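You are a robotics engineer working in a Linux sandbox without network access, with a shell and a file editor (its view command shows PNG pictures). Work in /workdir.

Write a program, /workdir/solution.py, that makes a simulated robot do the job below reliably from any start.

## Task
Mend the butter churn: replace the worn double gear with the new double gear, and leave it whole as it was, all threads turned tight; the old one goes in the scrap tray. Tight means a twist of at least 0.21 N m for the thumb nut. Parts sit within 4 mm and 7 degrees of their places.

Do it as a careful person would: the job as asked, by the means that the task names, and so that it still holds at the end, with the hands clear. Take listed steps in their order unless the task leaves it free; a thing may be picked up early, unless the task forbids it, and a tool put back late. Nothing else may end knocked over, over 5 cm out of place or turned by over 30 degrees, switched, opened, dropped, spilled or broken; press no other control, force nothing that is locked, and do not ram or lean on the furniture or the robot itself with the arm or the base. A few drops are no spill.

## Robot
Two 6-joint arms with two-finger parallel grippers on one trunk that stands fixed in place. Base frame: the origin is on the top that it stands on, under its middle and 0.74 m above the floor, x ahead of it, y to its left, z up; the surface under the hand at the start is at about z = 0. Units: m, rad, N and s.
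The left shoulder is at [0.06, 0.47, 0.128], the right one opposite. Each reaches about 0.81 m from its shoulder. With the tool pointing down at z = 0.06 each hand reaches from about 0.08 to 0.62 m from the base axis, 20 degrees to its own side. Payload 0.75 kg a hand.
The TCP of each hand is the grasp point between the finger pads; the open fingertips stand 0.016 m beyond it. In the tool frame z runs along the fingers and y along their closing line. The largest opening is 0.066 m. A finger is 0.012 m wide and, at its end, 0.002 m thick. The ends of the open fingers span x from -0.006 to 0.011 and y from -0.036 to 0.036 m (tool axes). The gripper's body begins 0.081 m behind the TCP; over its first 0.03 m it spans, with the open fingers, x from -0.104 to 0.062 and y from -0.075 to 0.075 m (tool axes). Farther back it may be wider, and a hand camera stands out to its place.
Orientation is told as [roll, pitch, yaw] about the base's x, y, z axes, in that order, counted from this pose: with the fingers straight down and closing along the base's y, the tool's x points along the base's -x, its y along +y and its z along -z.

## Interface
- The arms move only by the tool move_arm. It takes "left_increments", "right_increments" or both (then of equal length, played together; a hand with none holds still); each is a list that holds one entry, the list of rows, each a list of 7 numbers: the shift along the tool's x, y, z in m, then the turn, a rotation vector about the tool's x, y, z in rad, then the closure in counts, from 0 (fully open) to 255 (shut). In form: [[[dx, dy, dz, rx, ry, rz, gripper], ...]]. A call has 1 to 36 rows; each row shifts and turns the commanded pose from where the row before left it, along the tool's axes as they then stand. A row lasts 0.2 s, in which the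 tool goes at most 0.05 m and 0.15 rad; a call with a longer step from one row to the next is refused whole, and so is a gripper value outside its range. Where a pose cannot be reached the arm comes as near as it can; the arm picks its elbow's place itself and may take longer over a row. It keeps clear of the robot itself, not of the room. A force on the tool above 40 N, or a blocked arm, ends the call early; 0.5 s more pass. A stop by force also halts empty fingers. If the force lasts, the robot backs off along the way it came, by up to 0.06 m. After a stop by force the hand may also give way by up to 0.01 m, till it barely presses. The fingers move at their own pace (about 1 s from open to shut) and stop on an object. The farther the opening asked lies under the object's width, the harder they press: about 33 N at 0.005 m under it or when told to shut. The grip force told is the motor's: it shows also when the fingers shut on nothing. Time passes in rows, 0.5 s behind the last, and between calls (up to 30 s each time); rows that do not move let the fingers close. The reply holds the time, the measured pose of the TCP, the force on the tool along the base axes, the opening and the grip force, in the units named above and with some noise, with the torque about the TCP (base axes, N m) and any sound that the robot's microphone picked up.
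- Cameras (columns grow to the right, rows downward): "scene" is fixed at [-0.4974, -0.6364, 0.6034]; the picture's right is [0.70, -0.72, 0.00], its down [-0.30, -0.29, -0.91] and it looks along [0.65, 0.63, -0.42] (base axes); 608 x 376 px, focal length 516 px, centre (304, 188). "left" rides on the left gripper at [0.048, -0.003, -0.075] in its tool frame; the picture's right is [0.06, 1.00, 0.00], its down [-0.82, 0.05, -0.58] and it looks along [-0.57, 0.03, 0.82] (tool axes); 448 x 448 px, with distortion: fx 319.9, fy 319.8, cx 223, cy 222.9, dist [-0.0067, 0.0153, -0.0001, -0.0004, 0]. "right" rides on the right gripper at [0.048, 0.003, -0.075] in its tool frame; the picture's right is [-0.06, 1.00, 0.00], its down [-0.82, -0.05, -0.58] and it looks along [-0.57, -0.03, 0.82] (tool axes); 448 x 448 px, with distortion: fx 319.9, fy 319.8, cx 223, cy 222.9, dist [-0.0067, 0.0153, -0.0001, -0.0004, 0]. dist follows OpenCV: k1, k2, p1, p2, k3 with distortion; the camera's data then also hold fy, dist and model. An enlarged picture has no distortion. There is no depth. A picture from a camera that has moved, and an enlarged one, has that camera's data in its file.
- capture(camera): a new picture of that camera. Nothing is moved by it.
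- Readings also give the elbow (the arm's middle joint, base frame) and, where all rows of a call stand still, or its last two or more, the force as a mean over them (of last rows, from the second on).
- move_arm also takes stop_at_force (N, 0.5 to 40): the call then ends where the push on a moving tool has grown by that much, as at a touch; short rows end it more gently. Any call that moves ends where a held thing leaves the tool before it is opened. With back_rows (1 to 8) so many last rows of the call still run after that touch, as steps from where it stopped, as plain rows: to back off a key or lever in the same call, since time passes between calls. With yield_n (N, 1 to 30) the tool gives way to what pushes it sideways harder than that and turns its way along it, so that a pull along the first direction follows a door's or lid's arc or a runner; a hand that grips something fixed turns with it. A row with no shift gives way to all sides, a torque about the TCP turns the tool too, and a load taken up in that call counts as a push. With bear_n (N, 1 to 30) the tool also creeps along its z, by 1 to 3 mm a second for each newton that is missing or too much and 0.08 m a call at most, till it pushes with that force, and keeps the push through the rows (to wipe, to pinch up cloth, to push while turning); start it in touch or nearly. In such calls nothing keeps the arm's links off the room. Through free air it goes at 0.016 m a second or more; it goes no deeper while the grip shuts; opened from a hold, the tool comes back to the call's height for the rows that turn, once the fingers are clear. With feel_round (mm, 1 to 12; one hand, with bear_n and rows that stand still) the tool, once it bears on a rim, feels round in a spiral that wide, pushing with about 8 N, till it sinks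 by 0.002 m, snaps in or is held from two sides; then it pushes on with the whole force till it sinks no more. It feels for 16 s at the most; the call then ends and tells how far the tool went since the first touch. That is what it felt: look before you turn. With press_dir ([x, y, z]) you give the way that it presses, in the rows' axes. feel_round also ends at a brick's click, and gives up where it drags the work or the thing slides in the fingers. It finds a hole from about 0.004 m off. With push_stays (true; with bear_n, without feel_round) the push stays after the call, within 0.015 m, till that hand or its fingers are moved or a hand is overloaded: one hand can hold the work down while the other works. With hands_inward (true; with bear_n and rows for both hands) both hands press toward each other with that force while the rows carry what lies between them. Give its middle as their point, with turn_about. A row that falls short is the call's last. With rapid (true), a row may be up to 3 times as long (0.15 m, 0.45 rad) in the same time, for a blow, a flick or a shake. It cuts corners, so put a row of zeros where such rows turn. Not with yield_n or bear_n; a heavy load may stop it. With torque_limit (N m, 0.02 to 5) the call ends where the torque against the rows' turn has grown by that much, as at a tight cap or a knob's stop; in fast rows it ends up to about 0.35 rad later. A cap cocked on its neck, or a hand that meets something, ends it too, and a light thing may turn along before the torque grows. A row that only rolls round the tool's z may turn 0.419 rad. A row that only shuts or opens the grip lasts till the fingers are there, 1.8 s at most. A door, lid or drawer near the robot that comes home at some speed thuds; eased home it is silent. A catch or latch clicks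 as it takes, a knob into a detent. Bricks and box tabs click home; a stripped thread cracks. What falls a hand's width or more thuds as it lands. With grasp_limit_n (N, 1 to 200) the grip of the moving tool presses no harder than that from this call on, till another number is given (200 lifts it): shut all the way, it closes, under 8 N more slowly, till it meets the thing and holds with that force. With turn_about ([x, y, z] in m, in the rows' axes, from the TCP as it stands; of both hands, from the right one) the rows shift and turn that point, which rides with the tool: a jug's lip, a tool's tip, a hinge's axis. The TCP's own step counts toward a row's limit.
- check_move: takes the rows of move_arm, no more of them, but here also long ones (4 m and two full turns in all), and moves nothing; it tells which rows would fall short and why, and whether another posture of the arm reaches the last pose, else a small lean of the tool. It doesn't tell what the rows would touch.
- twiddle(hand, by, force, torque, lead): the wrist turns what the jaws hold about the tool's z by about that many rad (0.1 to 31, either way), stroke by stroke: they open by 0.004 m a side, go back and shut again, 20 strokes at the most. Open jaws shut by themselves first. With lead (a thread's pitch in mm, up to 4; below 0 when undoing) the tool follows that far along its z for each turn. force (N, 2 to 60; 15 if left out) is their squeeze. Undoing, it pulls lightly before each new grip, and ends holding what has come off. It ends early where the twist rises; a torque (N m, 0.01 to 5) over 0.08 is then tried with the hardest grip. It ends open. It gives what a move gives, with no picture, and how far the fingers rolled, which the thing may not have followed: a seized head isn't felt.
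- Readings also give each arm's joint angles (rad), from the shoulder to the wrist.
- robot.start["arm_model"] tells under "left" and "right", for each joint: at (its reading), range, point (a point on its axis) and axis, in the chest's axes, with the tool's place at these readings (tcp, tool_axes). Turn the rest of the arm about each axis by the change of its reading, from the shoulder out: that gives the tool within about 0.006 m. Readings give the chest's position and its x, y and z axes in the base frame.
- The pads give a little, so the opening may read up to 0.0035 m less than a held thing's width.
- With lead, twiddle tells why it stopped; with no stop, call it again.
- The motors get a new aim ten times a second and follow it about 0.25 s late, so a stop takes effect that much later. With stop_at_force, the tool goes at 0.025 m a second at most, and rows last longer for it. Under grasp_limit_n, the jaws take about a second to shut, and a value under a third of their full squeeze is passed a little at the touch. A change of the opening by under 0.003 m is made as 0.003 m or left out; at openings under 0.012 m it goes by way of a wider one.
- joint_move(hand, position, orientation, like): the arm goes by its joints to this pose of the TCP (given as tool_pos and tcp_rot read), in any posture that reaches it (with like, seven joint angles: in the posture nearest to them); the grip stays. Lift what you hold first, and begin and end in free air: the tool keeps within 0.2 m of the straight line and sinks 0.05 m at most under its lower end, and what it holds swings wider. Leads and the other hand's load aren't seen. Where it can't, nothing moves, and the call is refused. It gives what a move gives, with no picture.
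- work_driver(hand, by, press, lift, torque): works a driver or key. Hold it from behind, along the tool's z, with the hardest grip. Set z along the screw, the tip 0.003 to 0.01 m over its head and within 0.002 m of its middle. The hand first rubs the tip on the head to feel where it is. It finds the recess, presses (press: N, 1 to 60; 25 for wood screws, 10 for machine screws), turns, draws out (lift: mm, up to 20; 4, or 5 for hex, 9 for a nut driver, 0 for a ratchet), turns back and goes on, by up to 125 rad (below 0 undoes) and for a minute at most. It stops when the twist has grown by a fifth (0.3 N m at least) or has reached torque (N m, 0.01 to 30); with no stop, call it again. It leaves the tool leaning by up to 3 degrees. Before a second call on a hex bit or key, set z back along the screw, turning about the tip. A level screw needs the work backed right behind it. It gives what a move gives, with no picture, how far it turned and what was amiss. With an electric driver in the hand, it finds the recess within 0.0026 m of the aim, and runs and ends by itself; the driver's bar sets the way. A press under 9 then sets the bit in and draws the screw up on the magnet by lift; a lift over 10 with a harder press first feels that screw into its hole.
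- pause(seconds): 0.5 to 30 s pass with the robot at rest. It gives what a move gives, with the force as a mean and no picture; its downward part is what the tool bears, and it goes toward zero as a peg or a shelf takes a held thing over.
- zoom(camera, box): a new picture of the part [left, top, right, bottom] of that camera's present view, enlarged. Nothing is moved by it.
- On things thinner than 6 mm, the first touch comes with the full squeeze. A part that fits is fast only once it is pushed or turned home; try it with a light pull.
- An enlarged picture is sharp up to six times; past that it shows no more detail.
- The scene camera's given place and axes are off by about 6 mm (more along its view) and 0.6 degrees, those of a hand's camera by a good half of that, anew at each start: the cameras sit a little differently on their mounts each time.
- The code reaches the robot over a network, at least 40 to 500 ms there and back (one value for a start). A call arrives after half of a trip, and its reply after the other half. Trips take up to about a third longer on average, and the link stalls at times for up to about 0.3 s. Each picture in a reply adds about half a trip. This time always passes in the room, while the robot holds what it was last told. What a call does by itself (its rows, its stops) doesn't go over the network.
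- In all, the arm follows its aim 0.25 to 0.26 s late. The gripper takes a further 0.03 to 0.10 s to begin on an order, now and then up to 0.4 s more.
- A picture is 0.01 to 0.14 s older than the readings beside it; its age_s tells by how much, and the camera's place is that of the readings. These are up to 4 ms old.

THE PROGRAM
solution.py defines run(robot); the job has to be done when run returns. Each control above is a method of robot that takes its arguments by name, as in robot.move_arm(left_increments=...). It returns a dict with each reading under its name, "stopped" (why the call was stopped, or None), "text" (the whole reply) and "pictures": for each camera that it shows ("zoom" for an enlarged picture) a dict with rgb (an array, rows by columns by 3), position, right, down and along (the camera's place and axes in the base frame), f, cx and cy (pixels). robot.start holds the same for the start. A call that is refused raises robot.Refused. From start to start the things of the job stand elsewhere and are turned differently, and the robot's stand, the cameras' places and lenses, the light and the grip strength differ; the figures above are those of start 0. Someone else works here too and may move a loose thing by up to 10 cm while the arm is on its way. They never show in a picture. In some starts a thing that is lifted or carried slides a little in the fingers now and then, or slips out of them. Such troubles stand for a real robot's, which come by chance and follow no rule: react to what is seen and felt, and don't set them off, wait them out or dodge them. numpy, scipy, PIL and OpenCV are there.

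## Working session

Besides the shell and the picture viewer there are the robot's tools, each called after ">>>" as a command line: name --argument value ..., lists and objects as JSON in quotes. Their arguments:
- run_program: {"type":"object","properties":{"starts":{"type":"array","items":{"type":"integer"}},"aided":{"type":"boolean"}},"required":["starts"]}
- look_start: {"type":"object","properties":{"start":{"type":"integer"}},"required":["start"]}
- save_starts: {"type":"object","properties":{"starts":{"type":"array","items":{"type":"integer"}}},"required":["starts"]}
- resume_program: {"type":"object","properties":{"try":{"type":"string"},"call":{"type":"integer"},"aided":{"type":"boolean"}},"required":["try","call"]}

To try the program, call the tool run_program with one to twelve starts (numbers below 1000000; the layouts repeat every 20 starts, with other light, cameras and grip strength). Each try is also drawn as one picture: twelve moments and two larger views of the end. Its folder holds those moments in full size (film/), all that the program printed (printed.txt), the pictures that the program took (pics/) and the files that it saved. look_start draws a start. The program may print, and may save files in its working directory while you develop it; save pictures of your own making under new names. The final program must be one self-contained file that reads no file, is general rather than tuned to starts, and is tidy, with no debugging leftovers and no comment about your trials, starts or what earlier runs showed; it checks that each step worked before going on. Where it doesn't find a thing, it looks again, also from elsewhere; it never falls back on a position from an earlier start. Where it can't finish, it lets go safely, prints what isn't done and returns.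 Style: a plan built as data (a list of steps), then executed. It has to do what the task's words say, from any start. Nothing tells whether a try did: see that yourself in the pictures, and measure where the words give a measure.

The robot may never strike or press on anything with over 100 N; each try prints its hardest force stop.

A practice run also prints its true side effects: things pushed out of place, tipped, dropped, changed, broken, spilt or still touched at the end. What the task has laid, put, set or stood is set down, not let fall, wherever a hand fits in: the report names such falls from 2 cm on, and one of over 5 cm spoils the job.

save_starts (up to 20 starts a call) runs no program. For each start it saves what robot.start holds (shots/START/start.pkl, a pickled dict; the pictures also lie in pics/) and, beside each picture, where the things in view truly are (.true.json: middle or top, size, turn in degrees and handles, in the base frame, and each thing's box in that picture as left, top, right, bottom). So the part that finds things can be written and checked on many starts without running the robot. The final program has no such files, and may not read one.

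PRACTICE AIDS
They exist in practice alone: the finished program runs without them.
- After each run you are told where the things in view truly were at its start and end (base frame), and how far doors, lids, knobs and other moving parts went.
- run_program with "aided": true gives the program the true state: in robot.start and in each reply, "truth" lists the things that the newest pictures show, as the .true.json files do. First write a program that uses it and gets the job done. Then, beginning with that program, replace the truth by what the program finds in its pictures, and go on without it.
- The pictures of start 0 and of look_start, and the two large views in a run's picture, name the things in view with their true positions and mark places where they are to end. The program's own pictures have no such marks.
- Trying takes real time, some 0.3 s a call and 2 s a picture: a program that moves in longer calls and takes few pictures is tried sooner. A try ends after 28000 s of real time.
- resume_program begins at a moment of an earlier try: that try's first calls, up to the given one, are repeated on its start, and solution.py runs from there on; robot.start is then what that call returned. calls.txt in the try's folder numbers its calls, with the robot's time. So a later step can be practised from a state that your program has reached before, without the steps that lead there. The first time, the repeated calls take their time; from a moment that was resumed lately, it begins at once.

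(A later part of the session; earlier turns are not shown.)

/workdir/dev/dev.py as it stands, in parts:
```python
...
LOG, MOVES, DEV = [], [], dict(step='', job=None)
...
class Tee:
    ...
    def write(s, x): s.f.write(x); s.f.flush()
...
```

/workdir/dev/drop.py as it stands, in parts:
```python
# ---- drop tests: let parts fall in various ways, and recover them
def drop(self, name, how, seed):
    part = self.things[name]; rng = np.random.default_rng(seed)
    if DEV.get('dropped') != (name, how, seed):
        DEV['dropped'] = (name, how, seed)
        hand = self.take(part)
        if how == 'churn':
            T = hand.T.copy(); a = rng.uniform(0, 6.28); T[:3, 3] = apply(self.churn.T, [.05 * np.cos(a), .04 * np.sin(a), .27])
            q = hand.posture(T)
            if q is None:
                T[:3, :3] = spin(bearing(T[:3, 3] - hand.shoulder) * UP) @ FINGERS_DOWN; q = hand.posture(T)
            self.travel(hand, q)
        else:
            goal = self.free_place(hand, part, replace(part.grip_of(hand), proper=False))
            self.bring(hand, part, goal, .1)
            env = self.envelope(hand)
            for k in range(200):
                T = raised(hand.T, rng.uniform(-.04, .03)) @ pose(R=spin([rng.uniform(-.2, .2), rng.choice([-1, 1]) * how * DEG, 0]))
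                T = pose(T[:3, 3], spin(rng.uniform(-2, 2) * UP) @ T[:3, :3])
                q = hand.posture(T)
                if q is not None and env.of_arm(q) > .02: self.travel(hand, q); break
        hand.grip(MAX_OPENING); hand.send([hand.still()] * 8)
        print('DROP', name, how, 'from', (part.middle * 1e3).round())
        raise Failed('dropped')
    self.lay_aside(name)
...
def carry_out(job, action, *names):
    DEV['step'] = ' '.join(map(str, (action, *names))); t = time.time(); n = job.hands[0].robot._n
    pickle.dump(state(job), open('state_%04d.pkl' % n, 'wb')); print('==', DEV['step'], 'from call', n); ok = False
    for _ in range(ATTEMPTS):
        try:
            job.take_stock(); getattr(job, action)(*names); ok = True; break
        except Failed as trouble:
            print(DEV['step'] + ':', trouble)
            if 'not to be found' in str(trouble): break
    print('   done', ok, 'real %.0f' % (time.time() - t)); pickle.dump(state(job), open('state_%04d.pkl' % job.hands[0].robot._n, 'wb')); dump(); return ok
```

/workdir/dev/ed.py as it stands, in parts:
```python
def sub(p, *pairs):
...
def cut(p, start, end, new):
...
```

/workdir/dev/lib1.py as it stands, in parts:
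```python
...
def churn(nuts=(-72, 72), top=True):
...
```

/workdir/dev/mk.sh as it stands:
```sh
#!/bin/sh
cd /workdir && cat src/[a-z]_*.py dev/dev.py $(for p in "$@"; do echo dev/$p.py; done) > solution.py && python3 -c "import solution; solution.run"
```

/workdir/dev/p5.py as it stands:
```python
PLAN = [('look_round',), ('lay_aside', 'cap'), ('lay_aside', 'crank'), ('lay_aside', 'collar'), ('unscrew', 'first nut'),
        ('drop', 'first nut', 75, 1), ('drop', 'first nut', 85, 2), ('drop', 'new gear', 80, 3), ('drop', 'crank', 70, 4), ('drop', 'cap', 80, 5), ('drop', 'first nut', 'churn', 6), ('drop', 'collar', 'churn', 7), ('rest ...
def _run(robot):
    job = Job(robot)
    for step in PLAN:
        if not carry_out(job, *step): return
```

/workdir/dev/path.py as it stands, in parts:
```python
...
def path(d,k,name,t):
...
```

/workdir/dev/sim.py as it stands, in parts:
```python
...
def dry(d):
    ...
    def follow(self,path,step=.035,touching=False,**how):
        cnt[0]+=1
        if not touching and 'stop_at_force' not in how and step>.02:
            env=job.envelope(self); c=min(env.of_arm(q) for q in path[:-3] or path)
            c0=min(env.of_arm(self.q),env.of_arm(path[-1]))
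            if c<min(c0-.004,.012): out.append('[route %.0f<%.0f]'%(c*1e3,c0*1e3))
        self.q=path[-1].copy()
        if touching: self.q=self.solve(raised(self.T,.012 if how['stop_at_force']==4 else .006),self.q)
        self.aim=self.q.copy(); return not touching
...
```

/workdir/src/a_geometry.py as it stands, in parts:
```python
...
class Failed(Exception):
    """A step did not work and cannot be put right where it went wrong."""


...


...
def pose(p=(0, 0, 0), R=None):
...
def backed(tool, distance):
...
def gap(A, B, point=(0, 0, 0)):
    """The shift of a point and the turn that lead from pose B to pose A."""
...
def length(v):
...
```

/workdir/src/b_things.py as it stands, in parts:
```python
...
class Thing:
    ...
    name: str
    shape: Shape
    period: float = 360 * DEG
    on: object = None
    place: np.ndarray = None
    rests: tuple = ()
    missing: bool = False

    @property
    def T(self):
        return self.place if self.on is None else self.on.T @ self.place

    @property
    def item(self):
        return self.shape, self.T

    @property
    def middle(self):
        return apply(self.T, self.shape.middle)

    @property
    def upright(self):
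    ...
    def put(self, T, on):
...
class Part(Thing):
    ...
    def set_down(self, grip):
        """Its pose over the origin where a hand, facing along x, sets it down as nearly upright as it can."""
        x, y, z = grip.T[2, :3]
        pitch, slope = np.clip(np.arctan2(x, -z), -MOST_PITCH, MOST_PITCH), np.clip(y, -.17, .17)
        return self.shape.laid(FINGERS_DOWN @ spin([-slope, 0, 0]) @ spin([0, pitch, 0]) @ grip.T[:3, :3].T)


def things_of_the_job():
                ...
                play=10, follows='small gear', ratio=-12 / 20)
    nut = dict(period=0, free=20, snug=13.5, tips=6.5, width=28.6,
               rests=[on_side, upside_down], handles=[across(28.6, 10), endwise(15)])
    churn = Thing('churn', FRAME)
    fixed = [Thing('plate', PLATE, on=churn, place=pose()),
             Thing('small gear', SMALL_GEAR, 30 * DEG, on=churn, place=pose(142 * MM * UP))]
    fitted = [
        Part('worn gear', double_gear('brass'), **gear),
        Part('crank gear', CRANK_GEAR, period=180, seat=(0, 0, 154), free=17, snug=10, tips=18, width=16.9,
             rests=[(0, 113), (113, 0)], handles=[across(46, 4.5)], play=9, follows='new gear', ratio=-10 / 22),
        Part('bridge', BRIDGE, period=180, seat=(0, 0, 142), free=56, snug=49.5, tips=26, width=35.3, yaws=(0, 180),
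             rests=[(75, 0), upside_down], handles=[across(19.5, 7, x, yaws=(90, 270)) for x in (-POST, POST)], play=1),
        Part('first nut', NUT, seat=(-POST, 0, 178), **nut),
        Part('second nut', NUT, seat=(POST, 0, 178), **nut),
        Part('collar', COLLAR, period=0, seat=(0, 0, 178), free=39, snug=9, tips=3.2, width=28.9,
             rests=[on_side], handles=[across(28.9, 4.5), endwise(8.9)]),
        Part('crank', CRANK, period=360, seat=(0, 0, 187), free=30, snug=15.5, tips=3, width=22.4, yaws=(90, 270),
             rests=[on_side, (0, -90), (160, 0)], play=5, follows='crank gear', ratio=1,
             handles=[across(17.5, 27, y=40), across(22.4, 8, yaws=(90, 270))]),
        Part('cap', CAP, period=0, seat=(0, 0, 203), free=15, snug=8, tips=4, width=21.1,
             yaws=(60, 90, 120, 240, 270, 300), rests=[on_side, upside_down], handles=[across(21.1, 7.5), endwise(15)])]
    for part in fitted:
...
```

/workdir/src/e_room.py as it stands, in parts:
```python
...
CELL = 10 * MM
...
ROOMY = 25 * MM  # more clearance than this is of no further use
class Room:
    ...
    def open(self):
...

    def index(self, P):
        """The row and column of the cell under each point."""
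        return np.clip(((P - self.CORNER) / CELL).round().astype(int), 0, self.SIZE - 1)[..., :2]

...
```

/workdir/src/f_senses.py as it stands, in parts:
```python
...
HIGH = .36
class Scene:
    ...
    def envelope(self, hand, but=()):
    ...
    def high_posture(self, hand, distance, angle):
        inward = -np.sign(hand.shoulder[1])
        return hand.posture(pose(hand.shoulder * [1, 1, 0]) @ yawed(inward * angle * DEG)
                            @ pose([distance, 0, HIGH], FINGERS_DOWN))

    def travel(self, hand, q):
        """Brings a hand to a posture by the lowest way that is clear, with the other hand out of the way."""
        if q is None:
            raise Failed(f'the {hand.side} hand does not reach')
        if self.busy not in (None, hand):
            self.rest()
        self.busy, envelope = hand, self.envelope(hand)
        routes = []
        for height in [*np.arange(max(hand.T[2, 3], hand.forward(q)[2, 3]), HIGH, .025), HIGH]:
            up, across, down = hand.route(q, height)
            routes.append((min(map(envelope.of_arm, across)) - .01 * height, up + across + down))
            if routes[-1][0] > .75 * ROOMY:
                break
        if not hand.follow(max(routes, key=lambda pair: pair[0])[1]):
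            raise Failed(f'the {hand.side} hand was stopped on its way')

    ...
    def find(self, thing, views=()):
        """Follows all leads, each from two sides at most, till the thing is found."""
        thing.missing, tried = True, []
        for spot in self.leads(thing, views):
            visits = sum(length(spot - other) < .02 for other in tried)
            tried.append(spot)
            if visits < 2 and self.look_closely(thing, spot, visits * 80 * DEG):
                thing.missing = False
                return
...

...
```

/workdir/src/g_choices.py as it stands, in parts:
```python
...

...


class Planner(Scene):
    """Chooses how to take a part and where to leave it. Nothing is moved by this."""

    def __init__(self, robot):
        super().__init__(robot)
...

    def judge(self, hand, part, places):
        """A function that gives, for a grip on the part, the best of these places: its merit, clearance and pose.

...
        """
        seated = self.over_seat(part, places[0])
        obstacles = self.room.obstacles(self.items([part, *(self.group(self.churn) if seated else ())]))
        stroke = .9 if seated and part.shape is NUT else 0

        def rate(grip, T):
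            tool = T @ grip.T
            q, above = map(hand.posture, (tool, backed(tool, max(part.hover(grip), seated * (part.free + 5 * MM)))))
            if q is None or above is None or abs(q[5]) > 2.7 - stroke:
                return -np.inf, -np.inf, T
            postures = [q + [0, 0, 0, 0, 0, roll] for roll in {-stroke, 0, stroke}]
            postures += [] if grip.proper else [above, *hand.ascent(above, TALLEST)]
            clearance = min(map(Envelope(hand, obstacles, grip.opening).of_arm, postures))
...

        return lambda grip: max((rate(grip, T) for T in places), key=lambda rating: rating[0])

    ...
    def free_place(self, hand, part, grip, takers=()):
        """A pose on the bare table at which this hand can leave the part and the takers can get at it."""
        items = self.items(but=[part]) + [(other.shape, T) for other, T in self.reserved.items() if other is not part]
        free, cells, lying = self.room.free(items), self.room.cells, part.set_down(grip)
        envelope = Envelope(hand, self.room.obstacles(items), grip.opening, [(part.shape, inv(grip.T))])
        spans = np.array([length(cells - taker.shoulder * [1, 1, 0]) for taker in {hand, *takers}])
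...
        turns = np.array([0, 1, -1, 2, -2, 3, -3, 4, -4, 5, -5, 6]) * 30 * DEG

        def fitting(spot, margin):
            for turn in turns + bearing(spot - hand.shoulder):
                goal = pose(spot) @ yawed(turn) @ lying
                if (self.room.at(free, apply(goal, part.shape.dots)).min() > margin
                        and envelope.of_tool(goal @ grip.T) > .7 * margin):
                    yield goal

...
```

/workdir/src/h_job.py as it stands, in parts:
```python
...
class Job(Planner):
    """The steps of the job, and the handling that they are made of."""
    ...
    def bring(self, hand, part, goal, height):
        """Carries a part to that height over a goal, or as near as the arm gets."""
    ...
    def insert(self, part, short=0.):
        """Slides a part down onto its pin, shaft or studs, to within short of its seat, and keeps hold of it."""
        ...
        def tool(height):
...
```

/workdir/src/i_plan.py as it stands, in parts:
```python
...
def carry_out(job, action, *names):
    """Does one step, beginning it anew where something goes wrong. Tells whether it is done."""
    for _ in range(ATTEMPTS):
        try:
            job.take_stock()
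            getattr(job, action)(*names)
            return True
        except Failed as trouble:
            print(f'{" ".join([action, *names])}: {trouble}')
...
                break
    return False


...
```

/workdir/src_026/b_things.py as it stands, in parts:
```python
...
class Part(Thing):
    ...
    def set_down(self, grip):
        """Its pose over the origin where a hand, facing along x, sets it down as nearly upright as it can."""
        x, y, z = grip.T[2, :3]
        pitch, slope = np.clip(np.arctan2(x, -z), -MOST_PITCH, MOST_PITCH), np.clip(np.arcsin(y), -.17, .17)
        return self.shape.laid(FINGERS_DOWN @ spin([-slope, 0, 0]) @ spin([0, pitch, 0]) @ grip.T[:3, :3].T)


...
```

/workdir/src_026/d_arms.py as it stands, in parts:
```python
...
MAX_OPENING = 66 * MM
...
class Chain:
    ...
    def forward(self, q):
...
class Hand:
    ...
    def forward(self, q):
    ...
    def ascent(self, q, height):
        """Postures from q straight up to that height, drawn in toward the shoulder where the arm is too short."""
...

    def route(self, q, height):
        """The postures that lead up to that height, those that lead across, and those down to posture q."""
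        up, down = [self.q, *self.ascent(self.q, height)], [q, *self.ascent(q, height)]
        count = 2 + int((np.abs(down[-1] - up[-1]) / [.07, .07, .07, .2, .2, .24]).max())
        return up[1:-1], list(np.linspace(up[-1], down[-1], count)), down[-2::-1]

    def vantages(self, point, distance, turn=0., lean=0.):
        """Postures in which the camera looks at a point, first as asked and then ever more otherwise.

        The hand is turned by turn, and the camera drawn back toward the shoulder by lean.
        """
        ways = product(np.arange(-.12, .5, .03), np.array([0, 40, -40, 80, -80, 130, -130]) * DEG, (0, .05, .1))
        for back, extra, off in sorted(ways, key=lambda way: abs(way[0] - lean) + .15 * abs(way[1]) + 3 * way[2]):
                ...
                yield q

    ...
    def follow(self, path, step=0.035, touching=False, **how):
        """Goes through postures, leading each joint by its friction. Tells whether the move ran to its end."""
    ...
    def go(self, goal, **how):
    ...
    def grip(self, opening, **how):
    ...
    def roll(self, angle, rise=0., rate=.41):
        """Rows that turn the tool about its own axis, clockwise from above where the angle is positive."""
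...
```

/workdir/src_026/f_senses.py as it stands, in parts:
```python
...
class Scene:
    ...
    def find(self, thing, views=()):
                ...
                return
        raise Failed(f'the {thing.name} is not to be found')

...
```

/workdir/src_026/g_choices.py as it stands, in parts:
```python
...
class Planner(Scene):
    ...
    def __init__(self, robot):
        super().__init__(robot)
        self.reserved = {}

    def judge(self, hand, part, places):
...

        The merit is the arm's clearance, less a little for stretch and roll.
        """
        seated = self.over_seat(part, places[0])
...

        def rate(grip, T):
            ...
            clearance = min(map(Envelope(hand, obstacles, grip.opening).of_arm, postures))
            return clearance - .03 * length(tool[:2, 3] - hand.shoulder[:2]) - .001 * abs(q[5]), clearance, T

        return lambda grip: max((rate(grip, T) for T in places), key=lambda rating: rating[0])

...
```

View /workdir/pics/b.png

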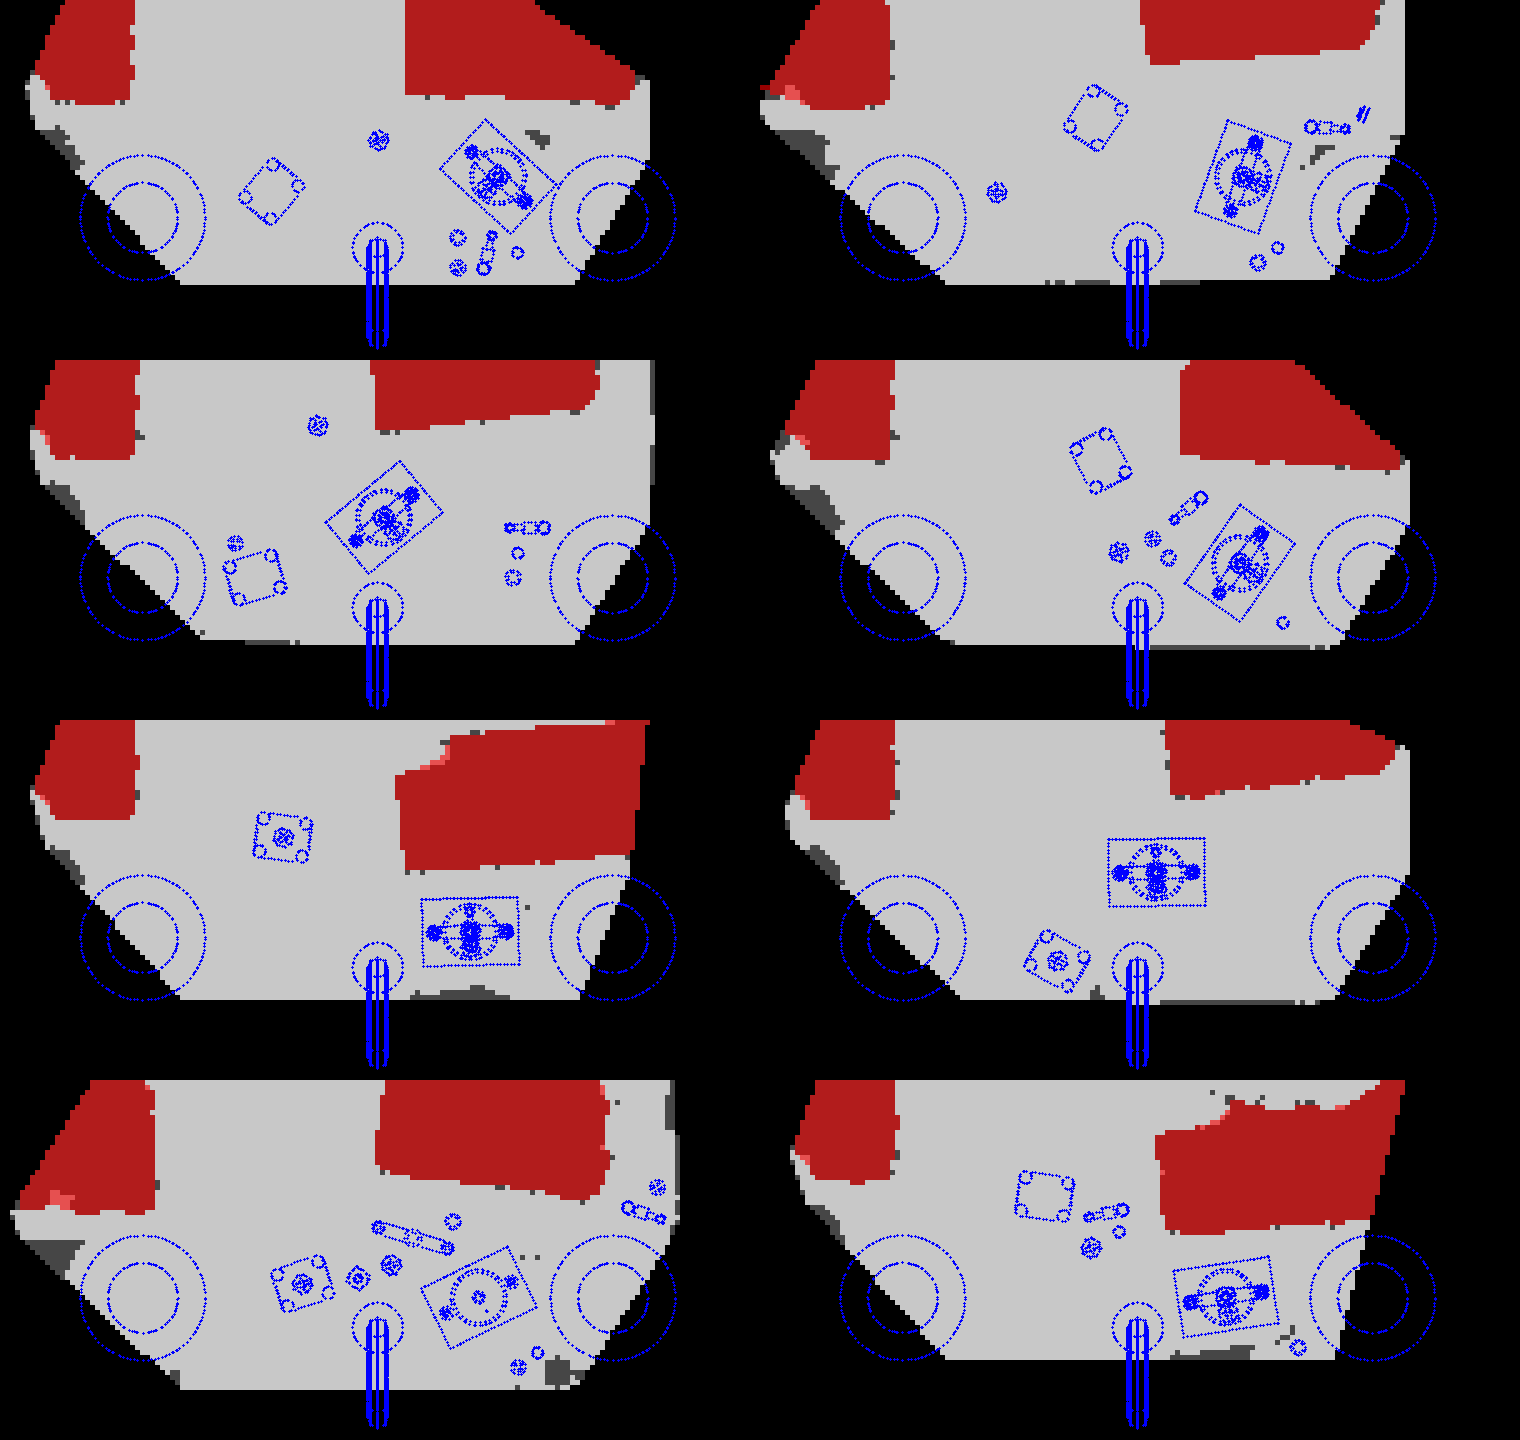

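```bash
cd /workdir && python3 - <<'E'
import sys; sys.path.insert(0,'dev')
from ed import sub,cut
sub('src/a_geometry.py',
('''    """A step did not work and cannot be put right where it went wrong."""
''','''    """A step did not work and cannot be put right where it went wrong."""


class Lost(Failed):
    """A thing has been searched for everywhere in vain."""
'''))
sub('src/b_things.py',
("np.clip(np.arcsin(y), -.17, .17)","np.clip(y, -.17, .17)"))
sub('src/e_room.py',
('''    def index(self, P):''','''    @property
    def inland(self):
        """How far each cell is from the table's edge."""
        return CELL * ndimage.distance_transform_edt(np.pad(self.table, 1))[1:-1, 1:-1]

    def index(self, P):'''))
sub('src/f_senses.py',
("raise Failed(f'the {thing.name} is not to be found')","raise Lost(f'the {thing.name} is not to be found')"))
sub('src/g_choices.py',
("""        self.reserved = {}
""","""        self.reserved, self.blocked = {}, []
"""),
("""        The merit is the arm's clearance, less a little for stretch and roll.
""","""        The merit is the arm's clearance, less a little for stretch and roll, and more where the way was blocked before.
"""),
("""            return clearance - .03 * length(tool[:2, 3] - hand.shoulder[:2]) - .001 * abs(q[5]), clearance, T
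""","""            setbacks = sum(other is hand and length(gap(tool, goal) * [1, 1, 1, .1, .1, .1]) < .03
                           for other, goal in self.blocked)
            strain = .03 * length(tool[:2, 3] - hand.shoulder[:2]) + .001 * abs(q[5])
            return clearance - strain - .02 * setbacks, clearance, T
"""),
("""        cost = spans.max(0) + .5 * length(cells - self.churn.T[:3, 3])
""","""        brink = np.maximum(0, EDGE_ZONE - self.room.inland) * (2 if part.period < np.pi else .5)
        cost = spans.max(0) + .5 * length(cells - self.churn.T[:3, 3]) + brink
"""),
("""class Planner(Scene):""","""EDGE_ZONE = .2   # where there is room, parts are kept this far from the table's edge, most of all those that roll


class Planner(Scene):"""))
sub('src/h_job.py',
("""                    return hand
                hand.go(backed(tool, hover), step=.01)
""","""                    return hand
                self.blocked.append((hand, tool))
                hand.go(backed(tool, hover), step=.01)
"""))
sub('src/i_plan.py',
("""            print(f'{" ".join([action, *names])}: {trouble}')
""","""            print(f'{" ".join([action, *names])}: {trouble}')
            if isinstance(trouble, Lost):
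                break
"""))
E
ls -d runs/02[4-9]* ; OMP_NUM_THREADS=1 timeout 560 python3 dev/sim.py runs/020_start4[02346] runs/020_start47 runs/020_start49 runs/021_start41 runs/024_start65 runs/025_start7[123] runs/026_start* runs/029_start9* 2>&1 | sed 's/ | / /g; s/first nut/n1/g; s/second nut/n2/g; s/crank gear/cg/g' | cut -c1-330
```

```text
runs/024_start60
runs/024_start65
runs/024_start68
runs/024_start71
runs/025_start71
runs/025_start72
runs/025_start73
runs/025_start85
runs/026_start88
runs/026_start94
runs/027_start88
runs/028_start88
runs/029_start90
runs/029_start92
runs/020_start43 [261, 77] bridge cap R25 crank R25 collar R25 n1 roll 5.7 R25 n2 roll 5.7 R25 bridge R25 cg R25 worn gear R25 L18 new gear R25 cg R16 bridge R24 n2 R24 roll 5.7 n1 R11 roll 5.7 collar R17 crank R24 cap R16 rest
runs/020_start40 [301, 87] bridge cap R25 crank R25 collar R25 n1 roll 2.4 R17 n2 roll 5.7 R25 bridge R25 cg R25 worn gear R25 L16 new gear R25 cg R19 bridge R16 n2 R14 roll 5.7 n1 R14 roll 2.4 collar R25 crank R19 cap R18 rest
runs/020_start42 [278, 80] bridge cap R25 crank R25 collar R25 n1 roll 5.7 R25 n2 roll 5.7 R25 bridge R25 cg R25 worn gear R25 L9 new gear L25 R18 cg R25 bridge R18 n2 R19 roll 5.7 n1 R18 roll 5.7 collar R23 crank R25 cap R19 rest
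runs/020_start44 [309, 88] bridge cap R25 crank R25 collar R25 n1 roll 2.2 R19 n2 roll 5.7 R25 bridge R25 cg R25 worn gear R25 L10 new gear R25 cg R21 bridge R20 n2 R18 roll 5.7 n1 R9 roll 2.2 collar R16 crank R18 cap R16 rest
runs/020_start46 [272, 80] bridge cap R25 crank R25 collar R25 n1 roll 5.7 R25 n2 roll 5.7 R25 bridge R25 cg R25 worn gear R25 L17 new gear L25 R21 cg R25 bridge R22 n2 R16 roll 5.7 n1 R9 roll 5.7 collar R16 crank R25 cap R16 rest
runs/020_start49 [264, 77] bridge cap R25 crank R25 collar R25 n1 roll 5.7 R25 n2 roll 5.7 R25 bridge R25 cg R25 worn gear R25 L21 new gear R23 cg R20 bridge R21 n2 R20 roll 5.7 n1 R14 roll 5.7 collar R19 crank R20 cap R20 rest
runs/020_start47 [272, 80] bridge cap R25 crank R25 collar R25 n1 roll 5.7 R25 n2 roll 5.7 R25 bridge R25 cg R25 worn gear R25 L14 new gear L25 R24 cg R17 bridge R18 n2 R20 roll 5.7 n1 R20 roll 5.7 collar R16 crank R24 cap R19 rest
runs/021_start41 [262, 77] bridge cap R25 crank R25 collar R25 n1 roll 5.7 R25 n2 roll 5.7 R25 bridge R25 cg R25 worn gear R25 L9 new gear R25 cg R22 bridge R17 n2 R15 roll 5.7 n1 R13 roll 5.7 collar R19 crank R13 cap R24 rest
runs/025_start72 [250, 74] bridge cap R25 crank R25 collar R25 n1 roll 5.7 R25 n2 roll 5.7 R25 bridge R25 cg R25 worn gear R25 new gear R24 cg R22 bridge R21 n2 R16 roll 5.7 n1 R15 roll 5.7 collar R17 crank R19 cap R16 rest
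runs/025_start73 [262, 77] bridge cap R25 crank R25 collar R25 n1 roll 5.7 R25 n2 roll 5.7 R25 bridge R25 cg R25 worn gear R25 L24 new gear R16 cg R25 bridge R16 n2 R25 roll 5.7 n1 R20 roll 5.7 collar R18 crank R22 cap R19 rest
runs/026_start88 [257, 74] bridge cap R25 crank R25 collar R25 n1 roll 5.7 L25 n2 roll 5.7 R25 bridge R25 cg R25 worn gear L25 new gear L25 cg R25 bridge R25 n2 R25 roll 5.7 n1 L25 roll 5.7 collar R25 crank R25 cap R25 rest
runs/029_start90 [261, 77] bridge cap R25 crank R25 collar R25 n1 roll 5.7 R25 n2 roll 5.7 R25 bridge R25 cg R25 worn gear R25 L18 new gear R25 cg [route 4<17] R22 [route 5<12] bridge R22 n2 R17 roll 5.7 n1 R21 roll 5.7 collar R19 crank R18 cap R16 rest
runs/024_start65 [388, 109] bridge cap R25 crank R25 (7s) collar R25 (10s) n1 L15 roll 2.8 R22 (25s) n2 L8 roll 5.7 R25 (24s) bridge [route 9<14] R25 cg L13 R25 (16s) worn gear [route 11<15] L25 R25 L25 new gear L24 R25 cg R9 bridge R10 n2 L25 R18 roll 5.7 (5s) n1 L25 R18 roll 2.8 (5s) collar L25 R16 (5s) crank R10 cap R16 rest
runs/029_start92 [250, 74] bridge cap R25 crank R25 collar R25 n1 roll 5.7 R25 n2 roll 5.7 R25 bridge R25 cg R25 worn gear R25 new gear R23 cg R25 bridge R25 n2 R14 roll 5.7 n1 R16 roll 5.7 collar R16 crank R25 cap R16 rest
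runs/025_start71 [266, 77] bridge cap R25 crank R25 collar R25 n1 roll 5.7 L25 n2 roll 5.7 R25 bridge R25 cg R25 worn gear L25 new gear L25* L25 (8s) cg R25 bridge R25 n2 R15 roll 5.7 n1 L25 roll 5.7 collar R19 crank R25 cap R25 rest
multiprocessing.pool.RemoteTraceback: 
"""
Traceback (most recent call last):
  File "/workdir/dev/sim.py", line 42, in dry
    try: getattr(job,step[0])(*step[1:])
         ~~~~~~~~~~~~~~~~~~~~^^^^^^^^^^^
  File "all", line 1817, in fit
  File "all", line 1694, in insert
  File "all", line 1632, in offer
  File "all", line 1606, in fetch
  File "all", line 1681, in park
  File "all", line 1659, in let_go
  File "all", line 1373, in find
  File "all", line 1360, in look_closely
  File "all", line 1319, in spots
  File "all", line 1308, in telltales
AttributeError: 'int' object has no attribute 'rgb'
"""

The above exception was the direct cause of the following exception:

Traceback (most recent call last):
  File "/workdir/dev/sim.py", line 51, in <module>
    ims=Pool(2).map(dry,sys.argv[1:])
AttributeError: 'int' object has no attribute 'rgb'
```

View /workdir/pics/b.png

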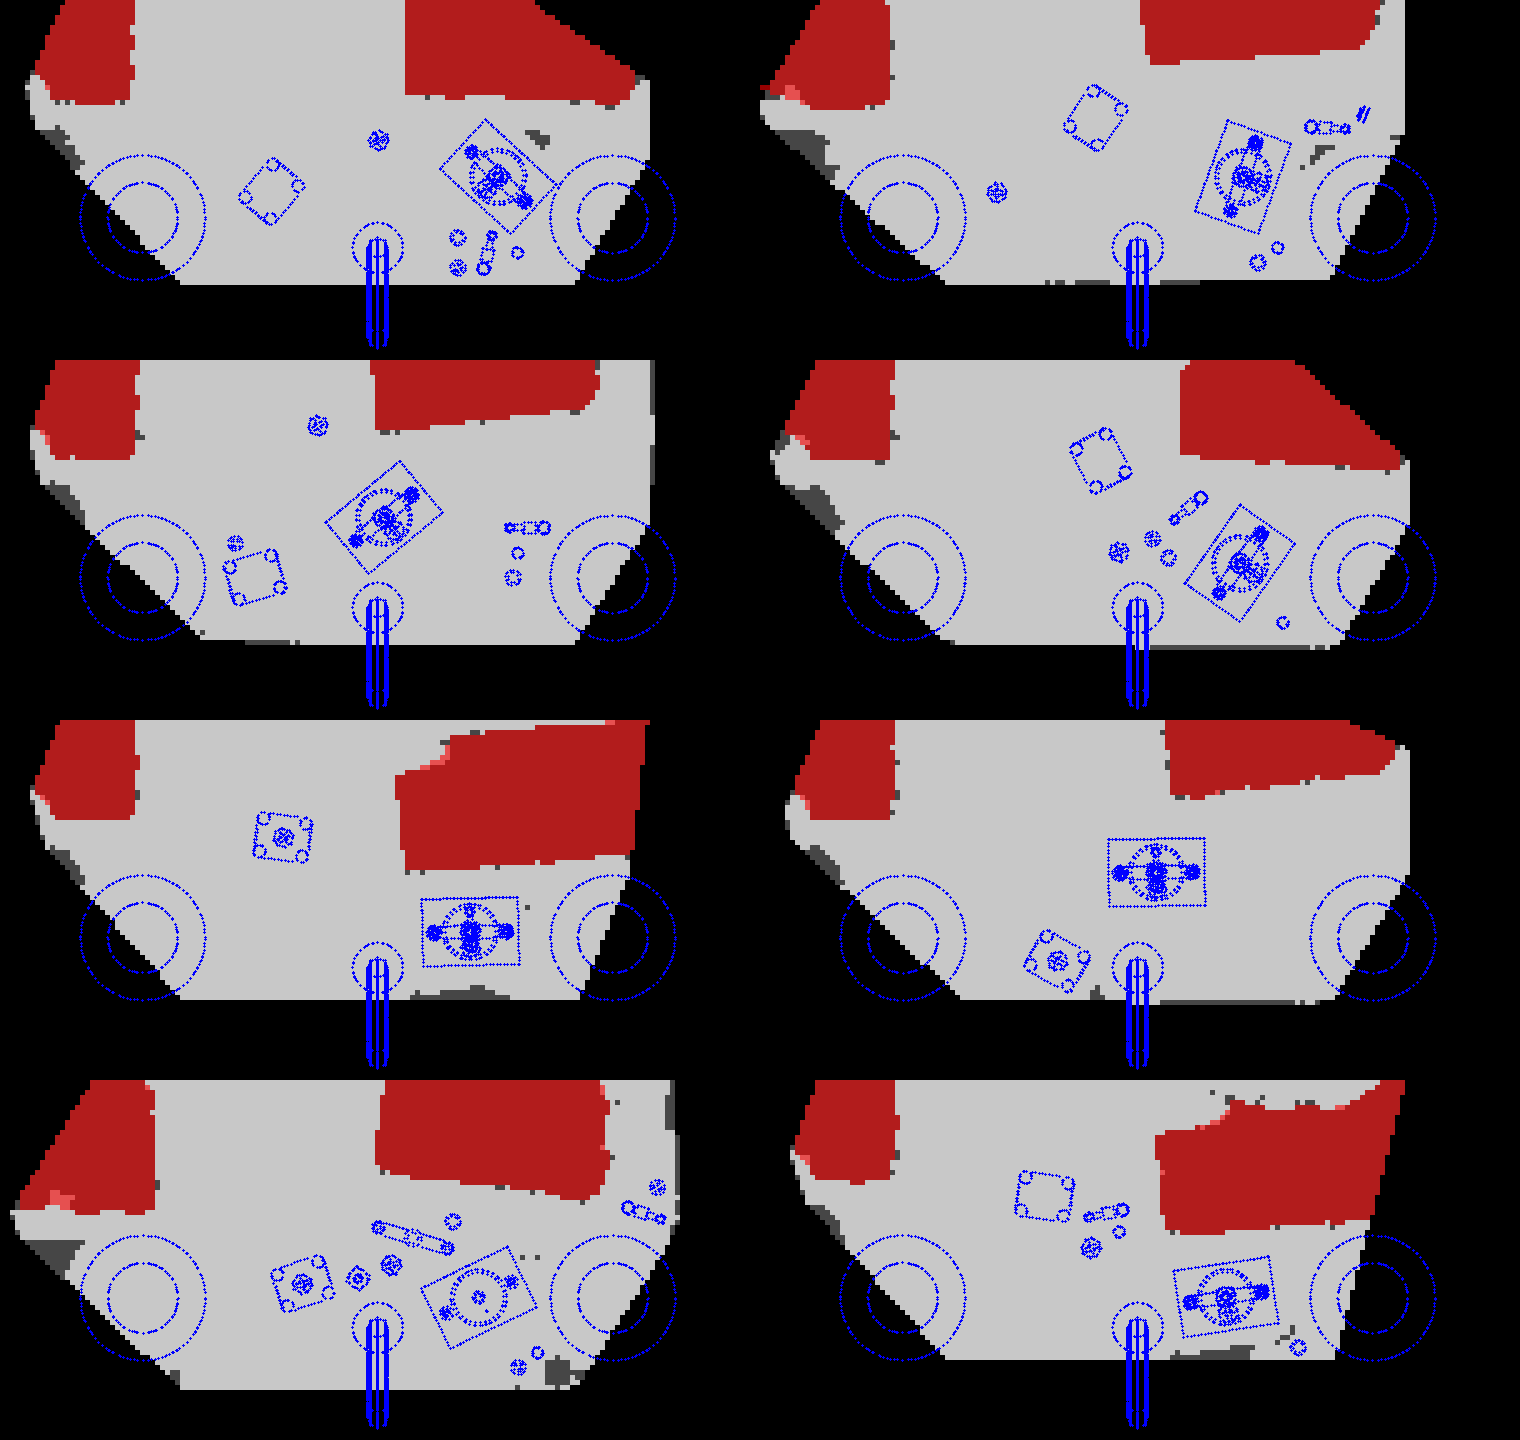

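```bash
cd /workdir && sed -i "s/if c<min(c0-.004,.012): out.append('\[route %.0f<%.0f\]'%(c\*1e3,c0\*1e3))/if c<min(c0-.004,.012): out.append('[route %.0f<%.0f at %s]'%(c*1e3,c0*1e3,(self.forward(min(path,key=env.of_arm))[:3,3]*1e3).round()))/" dev/sim.py && OMP_NUM_THREADS=1 timeout 560 python3 dev/sim.py runs/020_start4[0349] runs/021_start41 runs/024_start65 runs/029_start9* 2>&1 | grep -o "^runs/[0-9a-z_]*\|[a-z]* \[route[^]]*\]\]"
```

```text
runs/020_start43
runs/020_start40
runs/020_start44
runs/020_start49
runs/021_start41
runs/029_start90
gear [route 4<17 at [ -33. -129.  295.]]
 [route 5<12 at [  -7. -135.  262.]]
runs/029_start92
runs/024_start65
bridge [route 9<14 at [ 51.  50. 209.]]
gear [route 11<15 at [ 52.  35. 235.]]
```

View /workdir/pics/b.png

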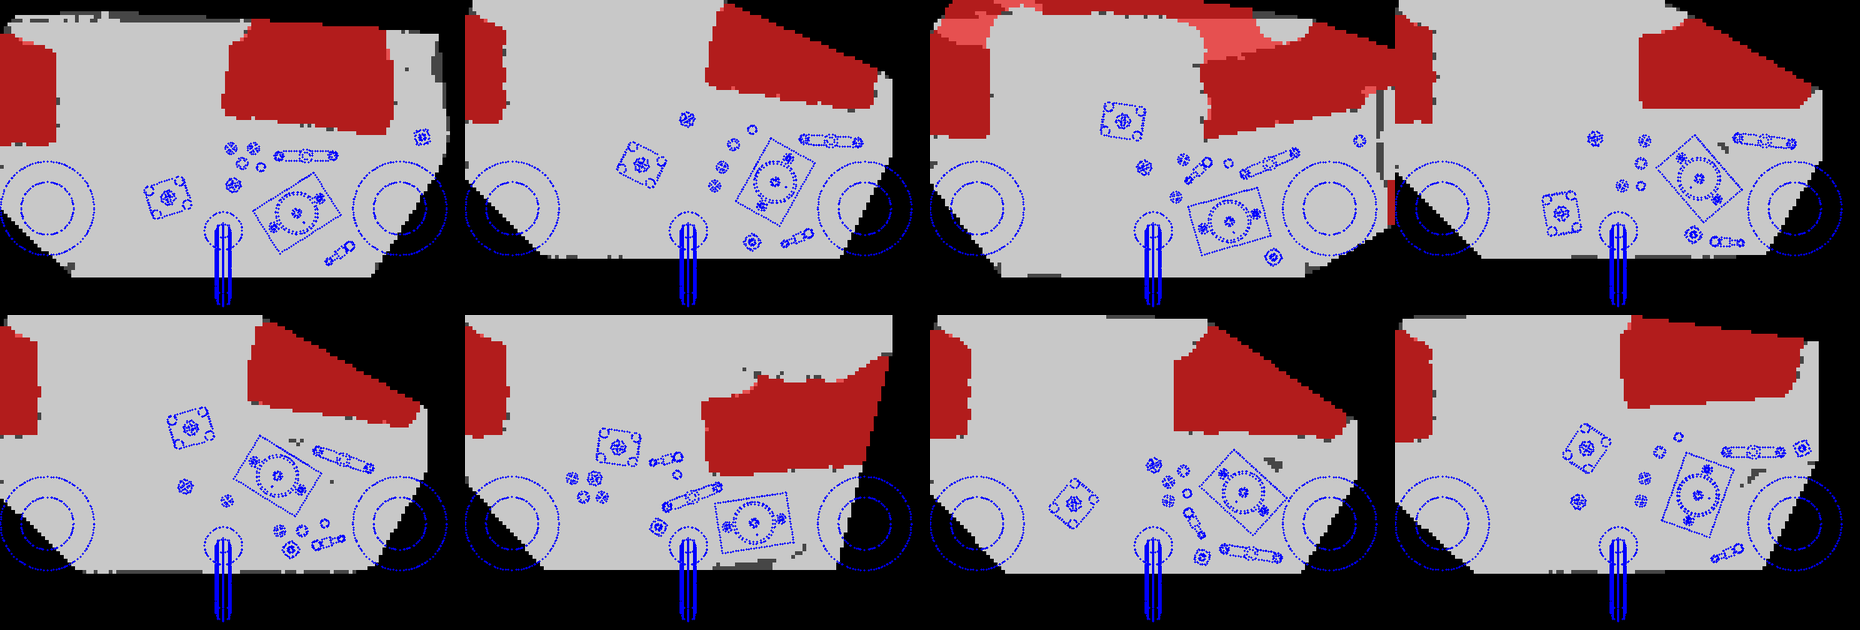

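```bash
cd /workdir && python3 - <<'E'
import sys; sys.path.insert(0,'dev')
from ed import sub,cut
cut('src/d_arms.py','    def route(self','    def vantages(','''    def routes(self, q, height):
        """Ways to posture q, each as the postures that lead up to that height, across and down again.

        The wrist rolls on the way across, after it or before it.
        """
        up, down = [self.q, *self.ascent(self.q, height)], [q, *self.ascent(q, height)]
        a, b = up[-1], down[-1]
        for stations in ([a, b], [a, np.r_[b[:5], a[5]], b], [a, np.r_[a[:5], b[5]], b]):
            across = [np.linspace(p, r, 2 + int((np.abs(r - p) / [.07, .07, .07, .2, .2, .24]).max()))[1:]
                      for p, r in zip(stations, stations[1:])]
            yield up[1:-1], [a, *np.vstack(across)], down[-2::-1]

''')
cut('src/f_senses.py','        routes = []\n','        if not hand.follow(max(routes','''        heights, routes = [*np.arange(max(hand.T[2, 3], hand.forward(q)[2, 3]), HIGH, .025), HIGH], []
        for height, (up, across, down) in ((z, route) for z in heights for route in hand.routes(q, z)):
            routes.append((min(map(envelope.of_arm, across)) - .01 * height, up + across + down))
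            if routes[-1][0] > .75 * ROOMY:
                break
''')
sub('dev/drop.py',
("def drop(self, name, how, seed):","def drop(self, name, how, seed, height=.1):"),
("self.bring(hand, part, goal, .1)","self.bring(hand, part, goal, height)"),
("        hand.grip(MAX_OPENING); hand.send","        hand.grip(hand.opening + (.004 if seed % 2 else .02)); hand.send"),
("if 'not to be found' in str(trouble): break","""if 'not to be found' in str(trouble):
                for t_ in job.things.values():
                    if t_.missing: t_.missing = False; t_.put(pose([-.3, 0, -.7]), None); DEV.setdefault('gone', []).append(t_.name)
                ok = True; break"""),
("    DEV['step'] = ' '.join(map","    if names and names[0] in DEV.get('gone', []): return True\n    DEV['step'] = ' '.join(map"))
open('dev/p5.py','w').write('''PLAN = [('look_round',), ('lay_aside', 'cap'), ('lay_aside', 'crank'), ('lay_aside', 'collar'), ('unscrew', 'first nut'),
        ('drop', 'first nut', 75, 1), ('drop', 'first nut', 0, 3, .2), ('drop', 'first nut', 'churn', 6), ('drop', 'first nut', 5, 5, .2), ('drop', 'first nut', 'churn', 9),
        ('drop', 'new gear', 80, 3), ('drop', 'crank', 70, 4), ('drop', 'cap', 80, 5), ('drop', 'collar', 'churn', 7), ('rest',)]
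def _run(robot):
    job = Job(robot)
    for step in PLAN:
        carry_out(job, *step)
''')
E
OMP_NUM_THREADS=1 timeout 560 python3 dev/sim.py runs/024_start65 runs/029_start90 2>&1 | grep -o "^runs/[0-9a-z_]*\|[a-z]* \[route[^]]*\]\]\|FAIL.*\|([0-9]*s)"; sh dev/mk.sh drop p5
```

```text
runs/029_start90
gear [route 5<17 at [  -9. -135.  196.]]
 [route 5<12 at [  -7. -135.  262.]]
runs/024_start65
(7s)
(11s)
(26s)
(26s)
bridge [route 9<14 at [ 51.  50. 209.]]
(4s)
(17s)
gear [route 11<15 at [ 52.  35. 235.]]
(5s)
(5s)
(5s)
```

>>> run_program --starts '[93,96]' --aided true

```text
start 93: the program ran to its end; ended at 1110 s after 525 calls; force stops 0; side effects: none; picture: runs/032_start93/film.png
truly, at the start (base frame, m): churn frame middle [0.156, -0.223, 0.096], turned -70.0 degrees; churn jar middle [0.156, -0.223, 0.078], turned -70.0 degrees; churn paddle middle [0.156, -0.223, 0.094], turned -70.0 degrees; gear plate middle [0.156, -0.223, 0.148], turned -70.0 degrees; new double gear middle [0.091, -0.029, 0.011], turned -17.0 degrees; crank gear middle [0.156, -0.223, 0.183], turned -70.0 degrees; gear bridge middle [0.156, -0.223, 0.16], turned -70.0 degrees; churn crank middle [0.16, -0.222, 0.208], turned -70.0 degrees; crank cap middle [0.156, -0.223, 0.211], turned -70.0 degrees; thumb nut middle [0.131, -0.156, 0.186], turned -70.0 degrees; thumb nut middle [0.181, -0.291, 0.186], turned -70.0 degrees; worn double gear middle [0.126, -0.234, 0.153], turned -70.0 degrees; churn scrap top [0.07, 0.245, 0.004], turned 61.0 degrees; leaflet middle [0.412, -0.281, 0.133], turned -86.0 degrees; window gable middle [0.32, 0.575, 0.073], turned 90.0 degrees; door gable middle [0.38, 0.575, 0.073], turned 90.0 degrees
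truly, at the end (base frame, m): churn frame middle [0.156, -0.223, 0.096], turned -70.0 degrees; churn jar middle [0.156, -0.223, 0.078], turned -70.0 degrees; churn paddle middle [0.156, -0.223, 0.094], turned -70.0 degrees; gear plate middle [0.156, -0.223, 0.148], turned -70.0 degrees; new double gear middle [-0.01, 0.307, 0.011], turned 81.0 degrees; crank gear middle [0.156, -0.223, 0.183], turned -70.0 degrees; gear bridge middle [0.156, -0.223, 0.16], turned -70.0 degrees; crank collar middle [0.16, 0.303, 0.005], turned -165.0 degrees; churn crank middle [-0.032, -0.288, 0.021], turned -2.0 degrees; crank cap middle [0.122, -0.059, 0.011], turned -76.0 degrees; thumb nut middle [0.047, -0.19, 0.008], turned 174.0 degrees; worn double gear middle [0.126, -0.234, 0.153], turned -70.0 degrees; churn scrap top [0.07, 0.245, 0.004], turned 61.0 degrees; window gable middle [0.32, 0.575, 0.073], turned 90.0 degrees; door gable middle [0.38, 0.575, 0.073], turned 90.0 degrees; leaflet middle [0.412, -0.281, 0.133], turned -86.0 degrees
after 3 pictures at [ -8. 308.   9.] tilt 0 None view 108
DROP crank 70 from [ -45. -300.  117.]
drop crank 70 4: dropped
FOUND crank after 1 pictures at [ -12. -288.   14.] tilt 86 None view 110
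drop crank 70 4: the part slipped out of the right hand
FOUND crank after 1 pictures at [ -36. -289.   20.] tilt 0 None view 112
DROP cap 80 from [149. -62. 107.]
drop cap 80 5: dropped
FOUND cap after 1 pictures at [121. -61.  12.] tilt 86 None view 114
drop cap 80 5: there is no room on the table for the cap
drop cap 80 5: there is no room on the table for the cap
drop cap 80 5: there is no room on the table for the cap
drop cap 80 5: there is no room on the table for the cap
drop cap 80 5: there is no room on the table for the cap
drop cap 80 5: there is no room on the table for the cap
drop cap 80 5: there is no room on the table for the cap
drop collar churn 7: the left hand does not reach

start 96: the program ran to its end; ended at 2318 s after 721 calls; force stops 0; side effects: none; picture: runs/032_start96/film.png
truly, at the start (base frame, m): churn frame middle [0.064, -0.24, 0.096], turned -73.0 degrees; churn jar middle [0.064, -0.24, 0.078], turned -73.0 degrees; churn paddle middle [0.064, -0.24, 0.094], turned -73.0 degrees; gear plate middle [0.064, -0.24, 0.148], turned -73.0 degrees; small gear middle [0.064, -0.24, 0.148], turned -73.0 degrees; new double gear middle [0.221, 0.149, 0.011], turned 24.0 degrees; crank gear middle [0.064, -0.24, 0.183], turned -73.0 degrees; gear bridge middle [0.064, -0.24, 0.16], turned -73.0 degrees; crank collar middle [0.064, -0.24, 0.183], turned -73.0 degrees; churn crank middle [0.068, -0.239, 0.208], turned -73.0 degrees; crank cap middle [0.064, -0.24, 0.211], turned -73.0 degrees; thumb nut middle [0.043, -0.172, 0.186], turned -73.0 degrees; thumb nut middle [0.085, -0.309, 0.186], turned -73.0 degrees; worn double gear middle [0.033, -0.25, 0.153], turned -73.0 degrees; churn scrap top [0.12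, 0.11, 0.004], turned -83.0 degrees; window gable middle [0.32, 0.575, 0.073], turned 90.0 degrees
truly, at the end (base frame, m): churn frame middle [0.064, -0.24, 0.096], turned -73.0 degrees; churn jar middle [0.064, -0.24, 0.078], turned -73.0 degrees; churn paddle middle [0.064, -0.24, 0.094], turned -73.0 degrees; gear plate middle [0.064, -0.24, 0.148], turned -73.0 degrees; small gear middle [0.063, -0.241, 0.148], turned -72.0 degrees; new double gear middle [-0.062, 0.287, 0.011], turned -103.0 degrees; crank gear middle [0.063, -0.24, 0.183], turned -68.0 degrees; gear bridge middle [0.064, -0.24, 0.16], turned -73.0 degrees; crank collar middle [0.006, -0.184, 0.027], turned 109.0 degrees; churn crank middle [0.112, -0.147, 0.022], turned -43.0 degrees; thumb nut middle [0.122, -0.038, 0.008], turned -172.0 degrees; thumb nut middle [0.085, -0.309, 0.186], turned -73.0 degrees; worn double gear middle [0.033, -0.25, 0.153], turned -75.0 degrees; churn scrap top [0.12, 0.11, 0.004], turned -83.0 degrees; leaflet middle [0.373, -0.212, 0.133], turned -71.0 degrees
4: the crank is out of reach
drop crank 70 4: the crank is out of reach
drop crank 70 4: the crank is out of reach
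drop crank 70 4: the crank is out of reach
drop crank 70 4: the crank is out of reach
drop crank 70 4: the crank is out of reach
drop crank 70 4: the crank is out of reach
DROP cap 80 from [ 213. -338.  108.]
drop cap 80 5: dropped
FOUND cap after 1 pictures at [ 214. -338.    5.] tilt 1 None view 240
DROP collar churn from [  18. -218.  260.]
drop collar churn 7: dropped
FOUND collar after 6 pictures at [   3. -183.   25.] tilt 1 None view 247
drop collar churn 7: the collar is out of reach
drop collar churn 7: the collar is out of reach
drop collar churn 7: the collar is out of reach
drop collar churn 7: the collar is out of reach
drop collar churn 7: the collar is out of reach
drop collar churn 7: the collar is out of reach
drop collar churn 7: the collar is out of reach
```

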